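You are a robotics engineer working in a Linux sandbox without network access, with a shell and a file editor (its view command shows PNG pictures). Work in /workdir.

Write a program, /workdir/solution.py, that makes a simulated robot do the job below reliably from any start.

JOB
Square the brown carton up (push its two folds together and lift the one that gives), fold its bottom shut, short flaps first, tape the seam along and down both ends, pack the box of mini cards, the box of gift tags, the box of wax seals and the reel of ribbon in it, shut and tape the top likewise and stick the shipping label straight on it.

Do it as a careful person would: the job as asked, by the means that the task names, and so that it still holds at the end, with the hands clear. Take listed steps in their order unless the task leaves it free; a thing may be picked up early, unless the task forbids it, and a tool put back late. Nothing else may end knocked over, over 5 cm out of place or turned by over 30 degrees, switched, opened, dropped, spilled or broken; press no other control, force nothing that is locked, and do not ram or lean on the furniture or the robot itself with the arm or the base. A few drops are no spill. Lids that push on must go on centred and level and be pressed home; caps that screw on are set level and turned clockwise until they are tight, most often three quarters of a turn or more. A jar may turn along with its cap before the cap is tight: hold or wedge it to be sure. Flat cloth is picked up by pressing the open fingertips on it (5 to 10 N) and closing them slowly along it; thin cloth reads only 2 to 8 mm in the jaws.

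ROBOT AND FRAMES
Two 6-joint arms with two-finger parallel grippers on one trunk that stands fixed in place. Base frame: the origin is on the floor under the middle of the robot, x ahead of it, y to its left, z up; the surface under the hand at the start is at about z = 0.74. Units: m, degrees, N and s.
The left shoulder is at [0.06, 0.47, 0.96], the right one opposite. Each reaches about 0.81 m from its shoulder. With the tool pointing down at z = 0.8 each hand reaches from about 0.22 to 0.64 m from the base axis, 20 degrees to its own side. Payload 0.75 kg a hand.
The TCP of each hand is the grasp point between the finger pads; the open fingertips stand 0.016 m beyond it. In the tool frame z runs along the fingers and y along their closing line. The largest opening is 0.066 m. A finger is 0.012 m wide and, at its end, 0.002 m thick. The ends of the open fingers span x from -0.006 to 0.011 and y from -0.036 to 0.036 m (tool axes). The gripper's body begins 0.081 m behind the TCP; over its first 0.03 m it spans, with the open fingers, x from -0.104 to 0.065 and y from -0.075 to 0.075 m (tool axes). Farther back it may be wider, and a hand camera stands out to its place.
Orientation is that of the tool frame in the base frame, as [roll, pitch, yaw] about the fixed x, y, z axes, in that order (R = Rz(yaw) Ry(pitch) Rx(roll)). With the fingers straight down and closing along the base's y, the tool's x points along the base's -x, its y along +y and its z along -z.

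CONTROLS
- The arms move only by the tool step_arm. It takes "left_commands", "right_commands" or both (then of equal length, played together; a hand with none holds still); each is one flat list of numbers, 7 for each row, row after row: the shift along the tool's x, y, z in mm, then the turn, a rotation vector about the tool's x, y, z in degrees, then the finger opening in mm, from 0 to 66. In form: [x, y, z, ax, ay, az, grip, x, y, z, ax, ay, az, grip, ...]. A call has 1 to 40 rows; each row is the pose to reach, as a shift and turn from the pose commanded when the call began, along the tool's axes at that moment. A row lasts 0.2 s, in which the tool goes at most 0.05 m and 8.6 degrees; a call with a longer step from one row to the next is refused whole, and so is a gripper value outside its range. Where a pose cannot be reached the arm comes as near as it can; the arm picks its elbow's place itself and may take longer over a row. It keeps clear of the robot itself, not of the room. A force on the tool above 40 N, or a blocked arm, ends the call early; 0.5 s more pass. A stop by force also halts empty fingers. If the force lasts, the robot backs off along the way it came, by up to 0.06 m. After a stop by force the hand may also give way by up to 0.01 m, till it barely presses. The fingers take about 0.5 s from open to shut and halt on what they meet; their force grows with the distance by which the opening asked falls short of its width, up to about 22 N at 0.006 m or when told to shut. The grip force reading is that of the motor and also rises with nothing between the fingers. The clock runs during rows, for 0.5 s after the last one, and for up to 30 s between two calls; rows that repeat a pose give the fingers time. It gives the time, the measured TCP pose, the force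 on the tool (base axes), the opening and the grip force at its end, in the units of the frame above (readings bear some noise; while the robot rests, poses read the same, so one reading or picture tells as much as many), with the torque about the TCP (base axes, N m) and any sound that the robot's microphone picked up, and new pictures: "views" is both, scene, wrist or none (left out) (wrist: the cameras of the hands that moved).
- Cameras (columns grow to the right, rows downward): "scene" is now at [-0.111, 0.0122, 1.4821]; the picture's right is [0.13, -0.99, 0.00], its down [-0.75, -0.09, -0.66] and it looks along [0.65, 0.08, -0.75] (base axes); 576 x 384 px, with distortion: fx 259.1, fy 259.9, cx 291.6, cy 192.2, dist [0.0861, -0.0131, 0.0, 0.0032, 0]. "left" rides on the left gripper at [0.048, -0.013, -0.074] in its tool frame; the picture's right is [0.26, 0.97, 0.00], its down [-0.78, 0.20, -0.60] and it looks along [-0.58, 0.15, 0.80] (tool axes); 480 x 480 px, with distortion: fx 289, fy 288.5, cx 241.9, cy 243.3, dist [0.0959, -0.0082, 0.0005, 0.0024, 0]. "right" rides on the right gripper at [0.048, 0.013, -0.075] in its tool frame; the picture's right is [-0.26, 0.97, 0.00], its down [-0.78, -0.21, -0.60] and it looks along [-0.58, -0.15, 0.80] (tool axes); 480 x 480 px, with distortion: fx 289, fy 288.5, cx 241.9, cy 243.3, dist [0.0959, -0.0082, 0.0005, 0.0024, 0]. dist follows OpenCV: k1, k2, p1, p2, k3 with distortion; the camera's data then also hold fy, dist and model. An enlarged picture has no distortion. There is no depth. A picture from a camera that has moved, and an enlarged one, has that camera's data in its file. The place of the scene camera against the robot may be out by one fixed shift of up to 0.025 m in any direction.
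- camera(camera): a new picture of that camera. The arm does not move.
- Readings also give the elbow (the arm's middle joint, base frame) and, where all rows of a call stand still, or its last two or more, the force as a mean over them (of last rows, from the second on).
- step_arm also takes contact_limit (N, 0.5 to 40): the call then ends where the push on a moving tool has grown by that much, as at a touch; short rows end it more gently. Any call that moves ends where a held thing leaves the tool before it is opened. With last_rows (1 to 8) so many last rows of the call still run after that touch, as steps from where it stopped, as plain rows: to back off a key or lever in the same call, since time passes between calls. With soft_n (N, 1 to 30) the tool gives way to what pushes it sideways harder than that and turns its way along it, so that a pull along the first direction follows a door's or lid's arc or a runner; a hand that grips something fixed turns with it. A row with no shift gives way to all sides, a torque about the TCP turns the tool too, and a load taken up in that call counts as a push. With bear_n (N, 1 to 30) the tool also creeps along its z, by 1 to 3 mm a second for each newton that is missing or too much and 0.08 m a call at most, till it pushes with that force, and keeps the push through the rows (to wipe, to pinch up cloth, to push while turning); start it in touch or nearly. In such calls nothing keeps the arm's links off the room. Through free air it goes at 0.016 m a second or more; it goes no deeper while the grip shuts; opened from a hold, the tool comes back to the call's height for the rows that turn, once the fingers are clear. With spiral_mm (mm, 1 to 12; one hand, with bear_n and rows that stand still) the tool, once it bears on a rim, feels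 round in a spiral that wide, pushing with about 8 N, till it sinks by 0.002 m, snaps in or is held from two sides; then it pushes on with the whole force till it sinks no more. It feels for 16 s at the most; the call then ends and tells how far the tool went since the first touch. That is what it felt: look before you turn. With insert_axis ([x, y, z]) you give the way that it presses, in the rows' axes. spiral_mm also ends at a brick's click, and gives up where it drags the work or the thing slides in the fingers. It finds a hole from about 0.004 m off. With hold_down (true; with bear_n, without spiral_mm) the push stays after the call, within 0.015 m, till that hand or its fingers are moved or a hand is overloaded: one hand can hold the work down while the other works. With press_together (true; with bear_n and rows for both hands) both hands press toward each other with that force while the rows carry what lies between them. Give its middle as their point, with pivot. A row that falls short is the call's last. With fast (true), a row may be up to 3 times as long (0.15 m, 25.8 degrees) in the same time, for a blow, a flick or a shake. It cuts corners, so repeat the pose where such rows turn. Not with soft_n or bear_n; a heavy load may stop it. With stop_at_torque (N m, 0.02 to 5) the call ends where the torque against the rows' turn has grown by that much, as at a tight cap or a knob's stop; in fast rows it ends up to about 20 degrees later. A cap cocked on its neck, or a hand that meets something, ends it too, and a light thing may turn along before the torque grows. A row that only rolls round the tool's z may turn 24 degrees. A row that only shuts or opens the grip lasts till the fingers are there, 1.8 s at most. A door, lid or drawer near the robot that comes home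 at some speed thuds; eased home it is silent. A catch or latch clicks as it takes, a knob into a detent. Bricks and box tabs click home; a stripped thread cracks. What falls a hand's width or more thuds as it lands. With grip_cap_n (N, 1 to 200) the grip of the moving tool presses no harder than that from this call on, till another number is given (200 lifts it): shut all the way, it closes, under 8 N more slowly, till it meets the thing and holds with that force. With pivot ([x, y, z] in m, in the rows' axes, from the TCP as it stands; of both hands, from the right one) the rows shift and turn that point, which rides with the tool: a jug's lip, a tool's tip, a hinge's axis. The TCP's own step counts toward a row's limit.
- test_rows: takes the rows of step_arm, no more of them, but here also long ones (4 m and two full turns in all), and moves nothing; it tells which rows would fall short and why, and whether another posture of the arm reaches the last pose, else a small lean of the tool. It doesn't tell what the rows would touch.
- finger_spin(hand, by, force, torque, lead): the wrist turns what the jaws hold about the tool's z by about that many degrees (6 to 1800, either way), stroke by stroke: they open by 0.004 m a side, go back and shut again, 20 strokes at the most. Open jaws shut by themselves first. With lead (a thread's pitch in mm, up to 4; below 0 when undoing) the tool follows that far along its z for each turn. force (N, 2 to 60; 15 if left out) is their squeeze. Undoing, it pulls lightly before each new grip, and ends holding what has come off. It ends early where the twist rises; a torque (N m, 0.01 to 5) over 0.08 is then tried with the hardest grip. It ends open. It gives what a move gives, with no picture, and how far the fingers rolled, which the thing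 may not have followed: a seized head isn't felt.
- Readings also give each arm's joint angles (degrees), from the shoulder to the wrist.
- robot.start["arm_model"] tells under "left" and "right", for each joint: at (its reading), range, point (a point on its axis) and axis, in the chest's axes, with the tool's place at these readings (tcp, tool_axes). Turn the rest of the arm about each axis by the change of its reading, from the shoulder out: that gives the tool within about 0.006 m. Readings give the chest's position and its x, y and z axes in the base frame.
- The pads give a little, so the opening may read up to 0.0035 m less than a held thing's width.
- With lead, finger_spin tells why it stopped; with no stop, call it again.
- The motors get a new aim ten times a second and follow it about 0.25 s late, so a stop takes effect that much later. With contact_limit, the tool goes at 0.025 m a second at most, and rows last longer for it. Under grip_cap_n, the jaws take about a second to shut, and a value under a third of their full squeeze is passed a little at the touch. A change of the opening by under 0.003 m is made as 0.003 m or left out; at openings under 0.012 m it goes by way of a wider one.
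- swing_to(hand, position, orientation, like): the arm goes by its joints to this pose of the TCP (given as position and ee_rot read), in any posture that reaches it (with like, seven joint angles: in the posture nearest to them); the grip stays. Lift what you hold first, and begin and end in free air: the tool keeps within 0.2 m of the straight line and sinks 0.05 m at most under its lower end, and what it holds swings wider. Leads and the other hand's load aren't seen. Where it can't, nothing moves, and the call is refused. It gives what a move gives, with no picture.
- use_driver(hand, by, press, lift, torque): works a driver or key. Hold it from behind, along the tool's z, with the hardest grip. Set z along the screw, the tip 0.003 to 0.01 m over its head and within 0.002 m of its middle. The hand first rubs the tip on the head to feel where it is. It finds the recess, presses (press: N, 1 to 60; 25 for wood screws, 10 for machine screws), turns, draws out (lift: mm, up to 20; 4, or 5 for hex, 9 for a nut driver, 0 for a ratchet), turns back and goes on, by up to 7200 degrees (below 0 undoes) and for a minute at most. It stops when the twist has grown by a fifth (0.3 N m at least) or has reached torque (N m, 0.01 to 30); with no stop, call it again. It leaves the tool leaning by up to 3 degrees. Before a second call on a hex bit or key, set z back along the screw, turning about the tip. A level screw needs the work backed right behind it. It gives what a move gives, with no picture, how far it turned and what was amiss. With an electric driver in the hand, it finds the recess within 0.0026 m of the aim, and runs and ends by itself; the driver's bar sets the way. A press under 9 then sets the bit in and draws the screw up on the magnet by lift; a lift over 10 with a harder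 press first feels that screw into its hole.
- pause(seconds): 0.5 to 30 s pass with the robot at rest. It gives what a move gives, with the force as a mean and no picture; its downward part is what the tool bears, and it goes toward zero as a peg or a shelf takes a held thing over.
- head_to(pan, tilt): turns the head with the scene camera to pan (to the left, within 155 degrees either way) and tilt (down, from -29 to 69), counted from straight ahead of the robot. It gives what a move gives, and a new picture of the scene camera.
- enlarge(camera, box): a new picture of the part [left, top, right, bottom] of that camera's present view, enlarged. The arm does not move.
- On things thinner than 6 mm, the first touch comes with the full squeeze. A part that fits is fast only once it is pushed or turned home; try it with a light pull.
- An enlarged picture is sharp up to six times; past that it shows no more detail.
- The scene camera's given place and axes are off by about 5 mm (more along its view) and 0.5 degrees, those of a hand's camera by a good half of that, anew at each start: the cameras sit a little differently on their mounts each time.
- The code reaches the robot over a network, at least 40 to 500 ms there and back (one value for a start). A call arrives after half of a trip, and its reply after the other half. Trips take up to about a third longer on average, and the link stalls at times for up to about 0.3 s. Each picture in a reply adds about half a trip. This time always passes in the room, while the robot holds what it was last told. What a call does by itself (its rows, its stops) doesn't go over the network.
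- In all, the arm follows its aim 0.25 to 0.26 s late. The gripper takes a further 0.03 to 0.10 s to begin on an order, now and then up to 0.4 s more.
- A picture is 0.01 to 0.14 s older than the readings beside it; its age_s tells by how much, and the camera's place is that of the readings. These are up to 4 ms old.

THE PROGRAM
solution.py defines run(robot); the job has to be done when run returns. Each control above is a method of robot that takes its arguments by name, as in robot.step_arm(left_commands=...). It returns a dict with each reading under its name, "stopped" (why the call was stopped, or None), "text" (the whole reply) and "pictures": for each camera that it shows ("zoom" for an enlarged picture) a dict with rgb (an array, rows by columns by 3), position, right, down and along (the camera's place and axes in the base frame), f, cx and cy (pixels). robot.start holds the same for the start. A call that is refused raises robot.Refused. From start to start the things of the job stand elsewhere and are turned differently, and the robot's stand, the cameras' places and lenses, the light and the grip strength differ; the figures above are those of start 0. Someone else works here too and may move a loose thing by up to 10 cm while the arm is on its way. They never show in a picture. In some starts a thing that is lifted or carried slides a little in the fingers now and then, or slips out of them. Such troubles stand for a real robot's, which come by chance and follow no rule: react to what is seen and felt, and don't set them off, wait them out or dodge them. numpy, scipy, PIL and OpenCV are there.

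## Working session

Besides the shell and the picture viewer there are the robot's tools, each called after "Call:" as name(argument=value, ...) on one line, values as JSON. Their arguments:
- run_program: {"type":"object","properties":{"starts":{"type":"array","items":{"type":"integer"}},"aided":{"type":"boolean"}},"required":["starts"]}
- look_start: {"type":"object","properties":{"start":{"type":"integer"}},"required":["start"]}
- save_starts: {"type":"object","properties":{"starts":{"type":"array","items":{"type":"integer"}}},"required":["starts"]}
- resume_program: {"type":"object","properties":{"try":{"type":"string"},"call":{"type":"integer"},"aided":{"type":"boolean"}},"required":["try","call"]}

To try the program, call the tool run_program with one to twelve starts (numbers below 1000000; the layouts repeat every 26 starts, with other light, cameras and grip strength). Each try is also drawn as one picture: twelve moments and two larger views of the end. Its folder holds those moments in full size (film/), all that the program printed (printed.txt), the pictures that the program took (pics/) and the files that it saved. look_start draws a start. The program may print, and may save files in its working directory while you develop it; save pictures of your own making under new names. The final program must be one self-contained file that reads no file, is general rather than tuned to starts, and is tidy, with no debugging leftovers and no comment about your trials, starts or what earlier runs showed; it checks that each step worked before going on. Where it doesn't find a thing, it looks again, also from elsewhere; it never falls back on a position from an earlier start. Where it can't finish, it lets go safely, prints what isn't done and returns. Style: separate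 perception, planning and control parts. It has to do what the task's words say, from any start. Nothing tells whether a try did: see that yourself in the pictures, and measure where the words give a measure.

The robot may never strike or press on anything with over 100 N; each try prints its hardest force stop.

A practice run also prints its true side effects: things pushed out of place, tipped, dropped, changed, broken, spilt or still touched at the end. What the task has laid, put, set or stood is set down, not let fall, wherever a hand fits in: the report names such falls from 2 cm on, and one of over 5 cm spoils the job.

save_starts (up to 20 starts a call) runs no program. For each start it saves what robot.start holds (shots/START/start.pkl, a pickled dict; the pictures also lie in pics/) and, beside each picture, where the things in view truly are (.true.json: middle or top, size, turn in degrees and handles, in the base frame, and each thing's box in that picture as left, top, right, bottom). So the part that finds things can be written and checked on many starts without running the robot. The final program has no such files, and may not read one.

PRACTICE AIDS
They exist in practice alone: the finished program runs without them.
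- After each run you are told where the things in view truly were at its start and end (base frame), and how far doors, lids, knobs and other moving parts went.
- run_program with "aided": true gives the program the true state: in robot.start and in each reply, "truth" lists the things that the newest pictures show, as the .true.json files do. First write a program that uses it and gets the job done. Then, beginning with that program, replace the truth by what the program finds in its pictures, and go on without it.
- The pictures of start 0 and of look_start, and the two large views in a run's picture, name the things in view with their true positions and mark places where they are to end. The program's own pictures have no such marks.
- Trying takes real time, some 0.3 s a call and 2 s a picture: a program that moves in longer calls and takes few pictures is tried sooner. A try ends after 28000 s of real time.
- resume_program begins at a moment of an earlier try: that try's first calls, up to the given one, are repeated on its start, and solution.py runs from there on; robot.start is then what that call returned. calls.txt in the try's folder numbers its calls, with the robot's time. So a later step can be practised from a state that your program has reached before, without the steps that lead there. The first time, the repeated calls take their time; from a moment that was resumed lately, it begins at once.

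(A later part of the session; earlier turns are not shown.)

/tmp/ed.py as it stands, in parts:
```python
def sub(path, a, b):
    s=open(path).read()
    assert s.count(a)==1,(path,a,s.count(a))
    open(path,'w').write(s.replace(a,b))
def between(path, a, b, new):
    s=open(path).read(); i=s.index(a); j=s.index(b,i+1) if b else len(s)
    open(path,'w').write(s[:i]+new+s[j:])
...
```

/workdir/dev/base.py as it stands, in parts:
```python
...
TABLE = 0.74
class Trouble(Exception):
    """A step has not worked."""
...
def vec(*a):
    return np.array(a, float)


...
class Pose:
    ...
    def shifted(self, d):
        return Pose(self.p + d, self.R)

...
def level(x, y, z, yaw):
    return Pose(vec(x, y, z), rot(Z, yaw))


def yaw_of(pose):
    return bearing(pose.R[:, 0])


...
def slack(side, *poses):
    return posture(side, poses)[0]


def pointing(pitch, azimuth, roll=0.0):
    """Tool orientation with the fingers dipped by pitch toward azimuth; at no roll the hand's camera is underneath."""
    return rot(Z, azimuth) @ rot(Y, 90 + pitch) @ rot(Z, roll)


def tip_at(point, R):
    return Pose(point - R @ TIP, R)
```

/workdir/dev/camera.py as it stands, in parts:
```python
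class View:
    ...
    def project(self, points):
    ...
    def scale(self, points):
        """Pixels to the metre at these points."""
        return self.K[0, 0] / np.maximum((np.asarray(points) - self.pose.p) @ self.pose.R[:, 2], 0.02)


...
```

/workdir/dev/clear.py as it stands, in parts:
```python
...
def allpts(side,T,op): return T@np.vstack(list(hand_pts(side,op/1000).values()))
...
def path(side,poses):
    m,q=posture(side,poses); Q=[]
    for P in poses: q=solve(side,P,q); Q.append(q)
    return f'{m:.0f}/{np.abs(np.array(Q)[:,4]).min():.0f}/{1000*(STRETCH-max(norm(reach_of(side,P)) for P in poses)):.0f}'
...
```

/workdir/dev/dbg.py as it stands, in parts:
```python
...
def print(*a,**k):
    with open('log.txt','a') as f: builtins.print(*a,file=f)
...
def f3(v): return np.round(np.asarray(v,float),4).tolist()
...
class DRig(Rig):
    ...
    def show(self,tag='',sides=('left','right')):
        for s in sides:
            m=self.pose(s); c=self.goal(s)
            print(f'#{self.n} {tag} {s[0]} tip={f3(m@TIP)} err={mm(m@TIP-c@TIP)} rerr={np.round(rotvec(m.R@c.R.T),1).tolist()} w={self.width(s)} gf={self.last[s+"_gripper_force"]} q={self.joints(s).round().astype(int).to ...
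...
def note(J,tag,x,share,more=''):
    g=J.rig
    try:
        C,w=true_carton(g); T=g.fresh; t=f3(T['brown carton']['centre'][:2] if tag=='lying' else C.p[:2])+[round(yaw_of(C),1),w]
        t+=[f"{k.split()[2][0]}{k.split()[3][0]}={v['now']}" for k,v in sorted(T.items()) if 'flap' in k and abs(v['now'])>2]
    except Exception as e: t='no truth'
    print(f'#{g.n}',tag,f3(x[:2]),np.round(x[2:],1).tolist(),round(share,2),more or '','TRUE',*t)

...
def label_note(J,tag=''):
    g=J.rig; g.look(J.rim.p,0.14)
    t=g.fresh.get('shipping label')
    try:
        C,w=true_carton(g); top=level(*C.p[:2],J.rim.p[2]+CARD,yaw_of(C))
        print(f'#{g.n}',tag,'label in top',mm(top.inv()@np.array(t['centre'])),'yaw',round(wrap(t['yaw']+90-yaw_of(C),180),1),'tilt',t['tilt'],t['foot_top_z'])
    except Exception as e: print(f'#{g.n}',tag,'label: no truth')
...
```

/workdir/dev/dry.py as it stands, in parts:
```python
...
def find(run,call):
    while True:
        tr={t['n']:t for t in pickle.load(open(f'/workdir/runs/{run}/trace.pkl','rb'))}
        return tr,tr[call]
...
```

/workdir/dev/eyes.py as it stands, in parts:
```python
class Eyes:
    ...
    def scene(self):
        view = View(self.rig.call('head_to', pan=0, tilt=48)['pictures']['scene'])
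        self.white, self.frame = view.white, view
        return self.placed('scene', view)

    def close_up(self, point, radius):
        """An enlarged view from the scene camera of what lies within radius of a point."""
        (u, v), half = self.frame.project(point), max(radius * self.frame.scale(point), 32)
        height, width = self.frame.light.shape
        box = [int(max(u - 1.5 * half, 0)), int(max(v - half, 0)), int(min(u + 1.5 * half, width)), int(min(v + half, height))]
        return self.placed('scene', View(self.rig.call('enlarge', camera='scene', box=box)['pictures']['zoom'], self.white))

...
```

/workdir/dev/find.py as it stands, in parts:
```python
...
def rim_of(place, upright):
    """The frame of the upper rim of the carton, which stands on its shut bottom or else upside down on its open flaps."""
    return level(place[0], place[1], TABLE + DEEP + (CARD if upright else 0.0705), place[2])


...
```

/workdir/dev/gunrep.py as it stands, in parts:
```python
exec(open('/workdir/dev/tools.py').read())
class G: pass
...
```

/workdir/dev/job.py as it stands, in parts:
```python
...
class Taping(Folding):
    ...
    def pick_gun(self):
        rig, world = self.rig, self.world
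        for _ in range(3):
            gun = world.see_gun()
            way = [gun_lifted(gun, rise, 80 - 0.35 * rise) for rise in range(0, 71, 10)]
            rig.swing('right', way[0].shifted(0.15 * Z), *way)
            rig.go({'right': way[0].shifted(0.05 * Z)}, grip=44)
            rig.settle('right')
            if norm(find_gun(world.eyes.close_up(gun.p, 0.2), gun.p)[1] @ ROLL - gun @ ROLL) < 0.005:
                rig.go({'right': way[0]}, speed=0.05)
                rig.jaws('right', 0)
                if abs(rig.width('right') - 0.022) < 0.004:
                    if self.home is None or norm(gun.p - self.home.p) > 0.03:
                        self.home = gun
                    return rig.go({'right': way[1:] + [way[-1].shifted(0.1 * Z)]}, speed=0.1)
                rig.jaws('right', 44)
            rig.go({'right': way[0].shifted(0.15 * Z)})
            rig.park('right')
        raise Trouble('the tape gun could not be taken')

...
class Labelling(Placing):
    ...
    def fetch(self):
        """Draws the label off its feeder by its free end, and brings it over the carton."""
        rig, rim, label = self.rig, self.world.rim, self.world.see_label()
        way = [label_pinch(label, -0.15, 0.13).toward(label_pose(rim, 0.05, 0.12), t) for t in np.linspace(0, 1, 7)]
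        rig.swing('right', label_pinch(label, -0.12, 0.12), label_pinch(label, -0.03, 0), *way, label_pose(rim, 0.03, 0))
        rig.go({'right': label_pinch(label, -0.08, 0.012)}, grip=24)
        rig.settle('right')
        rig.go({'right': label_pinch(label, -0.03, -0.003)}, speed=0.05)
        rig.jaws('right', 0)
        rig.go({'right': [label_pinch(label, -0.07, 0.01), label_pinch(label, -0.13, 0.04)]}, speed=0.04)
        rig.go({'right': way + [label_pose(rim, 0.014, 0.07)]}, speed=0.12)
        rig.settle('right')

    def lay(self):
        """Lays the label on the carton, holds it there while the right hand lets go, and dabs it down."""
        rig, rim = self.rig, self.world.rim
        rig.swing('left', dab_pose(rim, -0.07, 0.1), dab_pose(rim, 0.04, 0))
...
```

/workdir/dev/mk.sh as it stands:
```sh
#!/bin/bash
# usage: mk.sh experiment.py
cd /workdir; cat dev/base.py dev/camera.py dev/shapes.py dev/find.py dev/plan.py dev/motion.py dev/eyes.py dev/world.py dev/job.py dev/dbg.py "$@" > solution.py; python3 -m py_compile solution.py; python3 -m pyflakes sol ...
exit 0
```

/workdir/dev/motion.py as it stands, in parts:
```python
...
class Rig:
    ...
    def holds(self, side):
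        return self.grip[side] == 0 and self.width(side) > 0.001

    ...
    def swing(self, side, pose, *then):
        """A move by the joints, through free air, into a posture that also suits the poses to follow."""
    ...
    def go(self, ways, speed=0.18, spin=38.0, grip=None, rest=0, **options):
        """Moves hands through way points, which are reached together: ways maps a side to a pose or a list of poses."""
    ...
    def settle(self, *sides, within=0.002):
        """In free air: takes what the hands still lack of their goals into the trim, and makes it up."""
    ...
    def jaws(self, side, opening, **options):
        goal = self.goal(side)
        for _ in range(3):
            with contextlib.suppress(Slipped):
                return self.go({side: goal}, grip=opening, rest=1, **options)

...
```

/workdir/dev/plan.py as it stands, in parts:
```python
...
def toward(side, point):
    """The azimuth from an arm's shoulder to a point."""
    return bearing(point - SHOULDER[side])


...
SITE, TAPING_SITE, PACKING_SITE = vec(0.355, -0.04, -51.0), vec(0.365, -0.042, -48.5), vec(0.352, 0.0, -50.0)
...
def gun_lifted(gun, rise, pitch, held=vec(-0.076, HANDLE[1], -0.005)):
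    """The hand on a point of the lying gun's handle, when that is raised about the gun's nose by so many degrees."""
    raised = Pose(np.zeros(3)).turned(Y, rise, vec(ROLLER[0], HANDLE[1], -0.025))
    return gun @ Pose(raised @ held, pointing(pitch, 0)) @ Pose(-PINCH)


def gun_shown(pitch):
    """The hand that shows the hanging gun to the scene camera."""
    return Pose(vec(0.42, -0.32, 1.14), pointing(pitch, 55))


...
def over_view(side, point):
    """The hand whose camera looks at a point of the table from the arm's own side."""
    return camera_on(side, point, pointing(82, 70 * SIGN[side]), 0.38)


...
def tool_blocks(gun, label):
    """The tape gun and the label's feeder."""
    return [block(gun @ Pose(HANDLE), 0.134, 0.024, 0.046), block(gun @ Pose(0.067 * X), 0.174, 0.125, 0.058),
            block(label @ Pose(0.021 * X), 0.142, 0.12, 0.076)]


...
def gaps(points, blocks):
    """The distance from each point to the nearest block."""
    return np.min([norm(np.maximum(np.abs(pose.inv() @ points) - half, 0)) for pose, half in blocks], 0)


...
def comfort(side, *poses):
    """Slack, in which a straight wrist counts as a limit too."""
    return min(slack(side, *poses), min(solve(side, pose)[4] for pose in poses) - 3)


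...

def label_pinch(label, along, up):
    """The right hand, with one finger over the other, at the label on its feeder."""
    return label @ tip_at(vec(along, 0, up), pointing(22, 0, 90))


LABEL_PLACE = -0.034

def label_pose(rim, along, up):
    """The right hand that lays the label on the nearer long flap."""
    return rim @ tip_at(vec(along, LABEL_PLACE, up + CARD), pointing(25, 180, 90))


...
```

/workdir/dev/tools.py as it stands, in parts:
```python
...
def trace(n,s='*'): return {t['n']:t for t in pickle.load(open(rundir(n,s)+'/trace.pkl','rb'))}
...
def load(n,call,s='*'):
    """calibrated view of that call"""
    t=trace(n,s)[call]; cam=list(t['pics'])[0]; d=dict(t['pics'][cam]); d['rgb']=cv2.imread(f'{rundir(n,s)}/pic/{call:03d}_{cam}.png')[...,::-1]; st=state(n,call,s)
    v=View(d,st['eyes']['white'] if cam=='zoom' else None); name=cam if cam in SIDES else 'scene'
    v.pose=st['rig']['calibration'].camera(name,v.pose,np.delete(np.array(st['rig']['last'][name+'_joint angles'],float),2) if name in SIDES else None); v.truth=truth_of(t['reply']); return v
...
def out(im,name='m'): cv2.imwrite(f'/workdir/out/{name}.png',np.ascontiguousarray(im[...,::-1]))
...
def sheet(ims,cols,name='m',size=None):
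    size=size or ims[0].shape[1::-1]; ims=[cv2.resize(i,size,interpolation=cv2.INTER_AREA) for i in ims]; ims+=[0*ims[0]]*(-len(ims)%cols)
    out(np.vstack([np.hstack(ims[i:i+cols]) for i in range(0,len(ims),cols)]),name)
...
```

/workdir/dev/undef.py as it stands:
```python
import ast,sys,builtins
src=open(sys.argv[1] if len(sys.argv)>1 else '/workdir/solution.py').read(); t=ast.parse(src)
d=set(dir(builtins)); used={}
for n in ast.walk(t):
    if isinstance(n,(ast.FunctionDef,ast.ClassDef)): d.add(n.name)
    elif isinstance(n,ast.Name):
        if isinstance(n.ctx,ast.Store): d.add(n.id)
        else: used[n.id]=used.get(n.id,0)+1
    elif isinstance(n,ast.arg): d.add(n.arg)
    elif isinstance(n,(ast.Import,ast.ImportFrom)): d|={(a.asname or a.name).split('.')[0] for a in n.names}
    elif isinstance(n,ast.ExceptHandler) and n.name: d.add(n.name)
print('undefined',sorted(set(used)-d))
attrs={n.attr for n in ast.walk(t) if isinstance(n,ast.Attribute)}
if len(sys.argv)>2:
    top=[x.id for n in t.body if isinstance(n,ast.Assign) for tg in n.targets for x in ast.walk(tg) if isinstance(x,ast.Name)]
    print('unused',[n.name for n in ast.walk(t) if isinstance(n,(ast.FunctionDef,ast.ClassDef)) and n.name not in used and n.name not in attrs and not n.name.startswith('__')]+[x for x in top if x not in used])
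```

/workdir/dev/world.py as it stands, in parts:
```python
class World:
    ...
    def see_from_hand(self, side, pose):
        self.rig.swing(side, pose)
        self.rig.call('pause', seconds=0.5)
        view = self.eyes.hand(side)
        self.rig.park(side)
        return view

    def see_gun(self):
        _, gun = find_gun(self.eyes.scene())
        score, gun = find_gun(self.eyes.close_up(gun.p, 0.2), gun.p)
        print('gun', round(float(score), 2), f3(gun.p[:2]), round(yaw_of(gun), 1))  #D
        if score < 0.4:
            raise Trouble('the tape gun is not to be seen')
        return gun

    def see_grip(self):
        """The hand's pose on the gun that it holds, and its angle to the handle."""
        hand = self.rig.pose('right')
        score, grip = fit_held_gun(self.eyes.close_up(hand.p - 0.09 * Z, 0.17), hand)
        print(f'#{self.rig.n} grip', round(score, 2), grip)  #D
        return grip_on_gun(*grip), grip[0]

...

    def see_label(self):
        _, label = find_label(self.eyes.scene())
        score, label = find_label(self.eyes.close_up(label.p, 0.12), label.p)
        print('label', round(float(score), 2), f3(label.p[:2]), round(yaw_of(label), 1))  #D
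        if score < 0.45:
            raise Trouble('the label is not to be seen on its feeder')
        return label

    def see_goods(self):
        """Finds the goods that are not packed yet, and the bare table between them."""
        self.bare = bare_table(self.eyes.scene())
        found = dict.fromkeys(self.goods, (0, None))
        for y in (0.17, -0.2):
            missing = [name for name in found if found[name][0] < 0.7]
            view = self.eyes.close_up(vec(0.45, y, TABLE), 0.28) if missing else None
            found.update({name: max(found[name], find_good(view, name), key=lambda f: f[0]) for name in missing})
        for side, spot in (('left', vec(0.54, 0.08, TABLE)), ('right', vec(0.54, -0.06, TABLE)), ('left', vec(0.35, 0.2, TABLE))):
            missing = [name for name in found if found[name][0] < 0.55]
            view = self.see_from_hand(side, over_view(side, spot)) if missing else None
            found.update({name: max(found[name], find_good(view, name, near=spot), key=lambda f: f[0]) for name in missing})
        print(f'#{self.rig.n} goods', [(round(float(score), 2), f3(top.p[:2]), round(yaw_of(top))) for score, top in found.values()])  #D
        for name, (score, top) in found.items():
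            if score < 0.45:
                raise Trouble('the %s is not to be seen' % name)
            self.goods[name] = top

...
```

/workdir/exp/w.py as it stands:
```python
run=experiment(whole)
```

```bash
cd /workdir && grep -h "^label 0" runs/08[7-9]_*/log.txt runs/090*/log.txt | awk '{print $2}' | sort | tr '\n' ' '; echo; grep -h "^gun 0" runs/08[7-9]_*/log.txt runs/090*/log.txt | awk '{print $2}' | sort | tr '\n' ' '
python3 - <<'EOF'
import sys; sys.path.insert(0,'dev')
from ed import *
between(P,"def label_pinch(label, along, up):","LABEL_PLACE",'''def label_pinch(label, along, up, pitch):
    """The right hand, with one finger over the other, at the label on its feeder."""
    return label @ tip_at(vec(along, 0, up), pointing(pitch, 0, 90))


def label_pitch(label, gun):
    """The flattest pitch at the label at which the lower end of the hand's rail passes over the tape gun."""
    ends = np.array([(0.004, y, -0.095) for y in (-0.058, 0.058)])
    return next((pitch for pitch in (22, 28, 34) if min(gaps(label_pinch(label, along, 0, pitch) @ ends, tool_blocks(gun, label)[:2]).min()
                                                        for along in (-0.03, -0.08)) > 0.038), 40)


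''')
between(J,"        rig, rim, label = self.rig, self.world.rim, self.world.see_label()","        rig.go({'right': way + [label_pose",'''        rig, rim, label = self.rig, self.world.rim, self.world.see_label()
        pitch = label_pitch(label, self.world.see_gun())
        high, before, pinch, *out = (label_pinch(label, *step, pitch) for step in (
            (-0.12, 0.12), (-0.08, 0.012), (-0.03, -0.003), (-0.07, 0.01), (-0.13, 0.04), (-0.15, 0.13)))
        way = [out[-1].toward(label_pose(rim, 0.05, 0.12), t) for t in np.linspace(0, 1, 7)]
        print('pitch', pitch, slack('right', high, pinch, *way, label_pose(rim, 0.03, 0)))  #D
        rig.swing('right', high, pinch, *way, label_pose(rim, 0.03, 0))
        rig.go({'right': before}, grip=12 + 0.55 * pitch)
        rig.settle('right')
        rig.go({'right': pinch}, speed=0.05)
        rig.jaws('right', 0)
        rig.show('label', ['right'])  #D
        rig.go({'right': out[:2]}, speed=0.04)
''')
between(W,"    def see_gun(self):","    def see_grip(self):",'''    def seek(self, name, find, radius, least, *spots):
        """Finds a tool with the scene camera, or else with the right hand's camera over these spots of the table."""
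        _, pose = find(self.eyes.scene())
        score, pose = find(self.eyes.close_up(pose.p, radius), pose.p)
        for spot in spots:
            if score < least and not self.rig.holds('right'):
                score, pose = find(self.see_from_hand('right', over_view('right', spot)), spot)
        print(name, round(float(score), 2), f3(pose.p[:2]), round(yaw_of(pose), 1))  #D
        if score < least:
            raise Trouble('the %s is not to be seen' % name)
        return pose

    def see_gun(self):
        return self.seek('tape gun', find_gun, 0.2, 0.4, vec(0.52, -0.3, TABLE), vec(0.45, -0.42, TABLE))

    def see_label(self):
        return self.seek('label', find_label, 0.12, 0.45, vec(0.66, -0.26, TABLE))

''')
between(W,"    def see_label(self):\n        _, label","    def see_goods(self):","")
sub(D,"except Exception as e: t='no truth'","except Exception as e: t=[]")
EOF
cat dev/ed.py; dev/mk.sh exp/w.py; python3 dev/undef.py
cat > /tmp/lab.py <<'EOF'
exec(open('/workdir/dev/clear.py').read())
LAY=pickle.load(open('/workdir/dev/layouts.pkl','rb'))
for sp in (vec(0.52,-0.3,TABLE),vec(0.45,-0.42,TABLE),vec(0.66,-0.26,TABLE)): P=over_view('right',sp); print(P,comfort('right',P))
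rim=rim_of(TAPING_SITE,True)
for s in range(26):
    T=LAY[s]; gun=level(T['G'][0],T['G'][1],TABLE+0.029,T['G'][2]); label=level(T['L'][0],T['L'][1],0.815,T['L'][2]+90)
    B=tool_blocks(gun,label)[:2]; pitch=label_pitch(label,gun)
    high, before, pinch, *out = (label_pinch(label, *step, pitch) for step in ((-0.12, 0.12), (-0.08, 0.012), (-0.03, -0.003), (-0.07, 0.01), (-0.13, 0.04), (-0.15, 0.13)))
    way = [out[-1].toward(label_pose(rim, 0.05, 0.12), t) for t in np.linspace(0, 1, 7)]
    P=[before,pinch,*out]
    dense=lambda L:[a.toward(b,t) for a,b in zip(L,L[1:]) for t in np.linspace(0,1,8)]
    print(s,pitch,f"{1000*min(gaps(allpts('right',p,0.03),B).min() for p in P):4.0f}",path('right',dense([high,before,pinch])),path('right',dense([high,*P,*way,label_pose(rim,0.014,0.07),label_pose(rim,0.03,0)])),end=' | ' if s%3<2 else '\n')
EOF
python3 /tmp/lab.py
```

```text
0.67 0.69 0.69 0.69 0.69 0.69 0.7 0.7 0.7 0.71 0.71 0.72 0.72 0.72 0.74 0.74 0.75 0.75 0.75 0.76 0.76 0.76 0.77 0.78 0.78 0.79 0.79 0.81 0.81 0.82 0.82 0.82 0.83 0.83 0.84 0.86 0.87 0.87 0.87 
0.0 0.0 0.0 0.92 0.92 0.92 0.92 0.92 0.93 0.93 0.93 0.93 0.93 0.93 0.93 0.93 0.93 0.93 0.93 0.93 0.93 0.93 0.93 0.93 0.93 0.93 0.93 0.93 0.93 0.93 0.93 0.93 0.93 0.93 0.93 0.93 0.93 0.93 0.93 0.93 0.93 0.93 0.93 0.93 0.93 0.93 0.93 0.93 0.93 0.93 0.93 0.93 0.93 0.93 0.93 0.93 0.93 0.93 0.93 0.93 0.93 0.93 0.93 0.93 0.93 0.93 0.94 0.94 0.94 0.94 0.94 0.94 0.94 0.94 0.94 0.94 0.94 0.94 0.94 0.94 0.94 0.94 0.94 def sub(path, a, b):
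    s=open(path).read()
    assert s.count(a)==1,(path,a,s.count(a))
    open(path,'w').write(s.replace(a,b))
def between(path, a, b, new):
    s=open(path).read(); i=s.index(a); j=s.index(b,i+1) if b else len(s)
    open(path,'w').write(s[:i]+new+s[j:])
J='/workdir/dev/job.py'; P='/workdir/dev/plan.py'; W='/workdir/dev/world.py'; B='/workdir/dev/base.py'; F='/workdir/dev/find.py'; M='/workdir/dev/motion.py'; D='/workdir/dev/dbg.py'
undefined []
P([ 0.4092 -0.4756  0.9439] z[ 0.048  0.131 -0.99 ] x[-0.339 -0.931 -0.139]) 60.81549454456359
P([ 0.3392 -0.5956  0.9439] z[ 0.048  0.131 -0.99 ] x[-0.339 -0.931 -0.139]) 58.51393496393479
P([ 0.5492 -0.4356  0.9439] z[ 0.048  0.131 -0.99 ] x[-0.339 -0.931 -0.139]) 43.82580844002314
0 22   36 32/33/221 12/28/92 | 1 22   30 21/21/119 12/21/92 | 2 40   19 24/12/94 24/12/92
3 22   64 25/41/158 12/24/92 | 4 22   52 32/41/221 12/27/92 | 5 40   19 38/14/199 24/14/92
6 22   59 25/44/323 12/29/92 | 7 34    7 27/20/128 12/5/92 | 8 22   36 30/36/205 12/27/92
9 22   36 22/31/127 12/22/92 | 10 22   36 20/34/118 12/22/92 | 11 22   36 29/40/188 12/26/92
12 22   29 28/39/184 12/25/92 | 13 22   11 26/34/160 12/25/92 | 14 22   36 23/24/139 12/24/92
15 22   46 16/32/87 12/20/87 | 16 22   36 28/39/184 12/25/92 | 17 34   22 16/4/99 14/4/92
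18 22   34 30/30/203 12/27/92 | 19 22   20 14/42/74 12/20/74 | 20 40   19 26/5/110 -54/5/92
21 22   51 17/34/96 12/21/92 | 22 22   36 21/44/123 12/22/92 | 23 22   36 30/46/197 12/25/92
24 22   30 18/25/104 12/21/92 | 25 22   64 28/43/183 12/25/92 | 
```

```bash
cd /workdir && grep -h "^label 0" runs/090_start46/log.txt; python3 - <<'EOF'
import sys; sys.path.insert(0,'dev')
from ed import *
sub(P,'''    """The right hand, with one finger over the other, at the label on its feeder."""
    return label @ tip_at(vec(along, 0, up), pointing(pitch, 0, 90))''','''    """The right hand, with one finger over the other, at the label on its feeder; it flattens as it rises."""
    return label @ tip_at(vec(along, 0, up), pointing(np.interp(up, (0, 0.05), (pitch, 22)), 0, 90))''')
sub(P,"for pitch in (22, 28, 34) if","for pitch in (22, 28, 33) if")
sub(P,"> 0.038), 40)","> 0.04), 38)")
EOF
python3 /tmp/lab.py | tail -9; python3 dev/mm.py 2 0.6 95:46 570 577 611 609 2>&1 | tail -3
```

```text
label 0.87 [0.7131, -0.2715] 12.0
0 22   36 32/33/221 12/28/92 | 1 22   30 21/21/119 12/21/92 | 2 38   15 24/12/98 24/12/92
3 22   64 25/41/158 12/24/92 | 4 22   52 32/41/221 12/27/92 | 5 38   15 38/18/204 24/18/92
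6 22   59 25/44/323 12/29/92 | 7 38   15 27/18/120 12/18/92 | 8 22   36 30/36/205 12/27/92
9 22   36 22/31/127 12/22/92 | 10 22   36 20/34/118 12/22/92 | 11 22   36 29/40/188 12/26/92
12 22   29 28/39/184 12/25/92 | 13 22   11 26/34/160 12/25/92 | 14 22   36 23/24/139 12/24/92
15 22   46 16/32/87 12/20/87 | 16 22   36 28/39/184 12/25/92 | 17 33   15 22/7/101 12/7/92
18 22   34 30/30/203 12/27/92 | 19 22   20 14/42/74 12/20/74 | 20 38   15 26/5/114 12/5/92
21 22   51 17/34/96 12/21/92 | 22 22   36 21/44/123 12/22/92 | 23 22   36 30/46/197 12/25/92
24 22   30 18/25/104 12/21/92 | 25 22   64 28/43/183 12/25/92 | /workdir/runs/095_start46 4 (690, 460)
```

View /workdir/out/m.png

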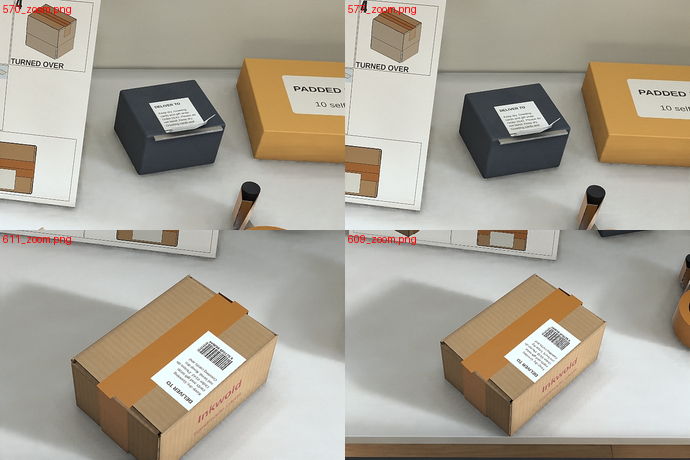

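```bash
cd /workdir && cat > /tmp/lab2.py <<'EOF'
exec(open('/workdir/dev/tools.py').read())
ims=[]
for n in (90,95):
    T=trace(n,46)
    for c,t in T.items():
        if t.get('pics') and list(t['pics'])[0] in('scene','zoom'):
            try: v=load(n,c,46)
            except Exception as e: continue
            u=v.project(vec(0.70,-0.27,0.815)); h,w=v.light.shape
            tr=v.truth.get('shipping label')
            if 10<u[0]<w-10 and 10<u[1]<h-10:
                k=v.scale(vec(0.7,-0.27,0.815))*0.09
                im=cv2.warpAffine(np.ascontiguousarray(v.rgb),np.array([[64/k,0,64-64/k*u[0]],[0,64/k,64-64/k*u[1]]]),(128,128),flags=cv2.INTER_CUBIC)
                cv2.putText(im,f'{n}:{c}',(2,10),0,0.4,(255,0,0)); ims.append(im)
                print(n,c,tr and (tr['centre'],tr.get('foot_top_z')),end='; ')
sheet(ims,10)
EOF
python3 /tmp/lab2.py
```

```text
90 3 ([0.712, -0.267, 0.815], [0.814, 0.816]); 90 55 ([0.712, -0.267, 0.815], [0.814, 0.816]); 90 59 ([0.712, -0.267, 0.815], [0.814, 0.816]); 90 60 ([0.712, -0.267, 0.815], [0.814, 0.816]); 90 61 ([0.712, -0.267, 0.815], [0.814, 0.816]); 90 62 ([0.712, -0.267, 0.815], [0.814, 0.816]); 90 63 ([0.712, -0.267, 0.815], [0.814, 0.816]); 90 65 ([0.712, -0.267, 0.815], [0.814, 0.816]); 90 67 ([0.712, -0.267, 0.815], [0.814, 0.816]); 90 88 ([0.712, -0.267, 0.815], [0.814, 0.816]); 90 90 ([0.712, -0.267, 0.815], [0.814, 0.816]); 90 92 ([0.712, -0.267, 0.815], [0.814, 0.816]); 90 103 ([0.712, -0.267, 0.815], [0.814, 0.816]); 90 105 ([0.712, -0.267, 0.815], [0.814, 0.816]); 90 107 ([0.712, -0.267, 0.815], [0.814, 0.816]); 90 212 ([0.712, -0.267, 0.815], [0.814, 0.816]); 90 213 ([0.712, -0.267, 0.815], [0.814, 0.816]); 90 218 ([0.712, -0.267, 0.815], [0.814, 0.816]); 90 223 ([0.712, -0.267, 0.815], [0.814, 0.816]); 90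 225 ([0.712, -0.267, 0.815], [0.814, 0.816]); 90 227 ([0.712, -0.267, 0.815], [0.814, 0.816]); 90 233 ([0.712, -0.267, 0.815], [0.814, 0.816]); 90 239 ([0.712, -0.267, 0.815], [0.814, 0.816]); 90 248 ([0.712, -0.267, 0.815], [0.814, 0.816]); 90 252 ([0.712, -0.267, 0.815], [0.814, 0.816]); 90 276 ([0.712, -0.267, 0.815], [0.814, 0.816]); 90 278 ([0.712, -0.267, 0.815], [0.814, 0.816]); 95 275 ([0.712, -0.267, 0.815], [0.814, 0.816]); 95 277 ([0.712, -0.267, 0.815], [0.814, 0.816]); 95 282 ([0.712, -0.267, 0.815], [0.814, 0.816]); 95 291 ([0.712, -0.267, 0.815], [0.814, 0.816]); 95 355 ([0.712, -0.267, 0.815], [0.814, 0.816]); 95 375 ([0.712, -0.267, 0.815], [0.814, 0.816]); 95 399 ([0.712, -0.267, 0.815], [0.814, 0.816]); 95 421 ([0.712, -0.267, 0.815], [0.814, 0.816]); 95 514 ([0.712, -0.267, 0.815], [0.814, 0.816]); 95 515 ([0.712, -0.267, 0.815], [0.814, 0.816]); 95 520 ([0.712, -0.267, 0.815], [0.814, 0.816]); 95 525 ([0.718, -0.264, 0.831], [0.815, 0.848]); 95 527 ([0.718, -0.264, 0.831], [0.815, 0.848]); 95 529 ([0.718, -0.264, 0.831], [0.815, 0.848]); 95 541 ([0.718, -0.264, 0.831], [0.815, 0.848]); 95 550 ([0.718, -0.264, 0.831], [0.815, 0.848]); 95 554 ([0.718, -0.264, 0.831], [0.815, 0.848]); 95 569 ([0.718, -0.264, 0.831], [0.815, 0.848]); 95 570 ([0.718, -0.264, 0.831], [0.815, 0.848]); 95 576 ([0.718, -0.264, 0.831], [0.815, 0.848]); 95 577 ([0.718, -0.264, 0.831], [0.815, 0.848]); 
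```

```bash
cd /workdir && grep -h -m1 " grip 0" runs/08[7-9]_*/log.txt runs/090*/log.txt | awk '{print $4,$5}' | tr -d '[' | awk '{printf "%d ",$1}'; python3 - <<'EOF'
import sys; sys.path.insert(0,'dev')
from ed import *
sub(J,"way = [gun_lifted(gun, rise, 80 - 0.35 * rise) for rise in range(0, 71, 10)]","way = [gun_lifted(gun, rise, 80 - 0.35 * rise) for rise in range(0, 41, 10)]\n            way += [Pose(way[-1].p + up * Z, gun.R @ pointing(56, 0)) for up in (0.06, 0.17)]")
sub(J,"return rig.go({'right': way[1:] + [way[-1].shifted(0.1 * Z)]}, speed=0.1)","return rig.go({'right': way[1:]}, speed=0.1)")
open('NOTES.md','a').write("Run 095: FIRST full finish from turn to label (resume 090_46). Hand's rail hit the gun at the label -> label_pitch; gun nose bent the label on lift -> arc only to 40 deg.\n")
EOF
cat > /tmp/g.py <<'EOF'
exec(open('/workdir/dev/clear.py').read())
LAY=pickle.load(open('/workdir/dev/layouts.pkl','rb'))
dense=lambda L:[a.toward(b,t) for a,b in zip(L,L[1:]) for t in np.linspace(0,1,6)]
for s in range(26):
    T=LAY[s]; gun=level(T['G'][0],T['G'][1],TABLE+0.029,T['G'][2])
    way = [gun_lifted(gun, rise, 80 - 0.35 * rise) for rise in range(0, 41, 10)]
    way += [Pose(way[-1].p + up * Z, gun.R @ pointing(56, 0)) for up in (0.06, 0.17)]
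    print(s,path('right',dense([way[0].shifted(0.15*Z),*way,gun_shown(27)])),end=' | ')
EOF
python3 /tmp/g.py; dev/mk.sh exp/w.py; python3 dev/undef.py; rm -rf old/dev_096; cp -r dev old/dev_096
```

```text
27 26 33 29 26 27 40 33 22 19 35 31 41 29 15 17 16 33 32 22 15 17 0 48/23/187 | 1 40/19/213 | 2 49/23/184 | 3 43/31/132 | 4 48/25/167 | 5 34/15/224 | 6 42/19/209 | 7 40/20/213 | 8 50/24/182 | 9 48/25/166 | 10 39/34/110 | 11 32/14/224 | 12 48/22/187 | 13 49/22/185 | 14 39/34/111 | 15 45/21/198 | 16 47/22/191 | 17 41/19/210 | 18 49/25/170 | 19 50/24/180 | 20 50/24/176 | 21 42/19/208 | 22 48/23/186 | 23 40/18/215 | 24 41/19/210 | 25 46/28/151 | undefined []
```

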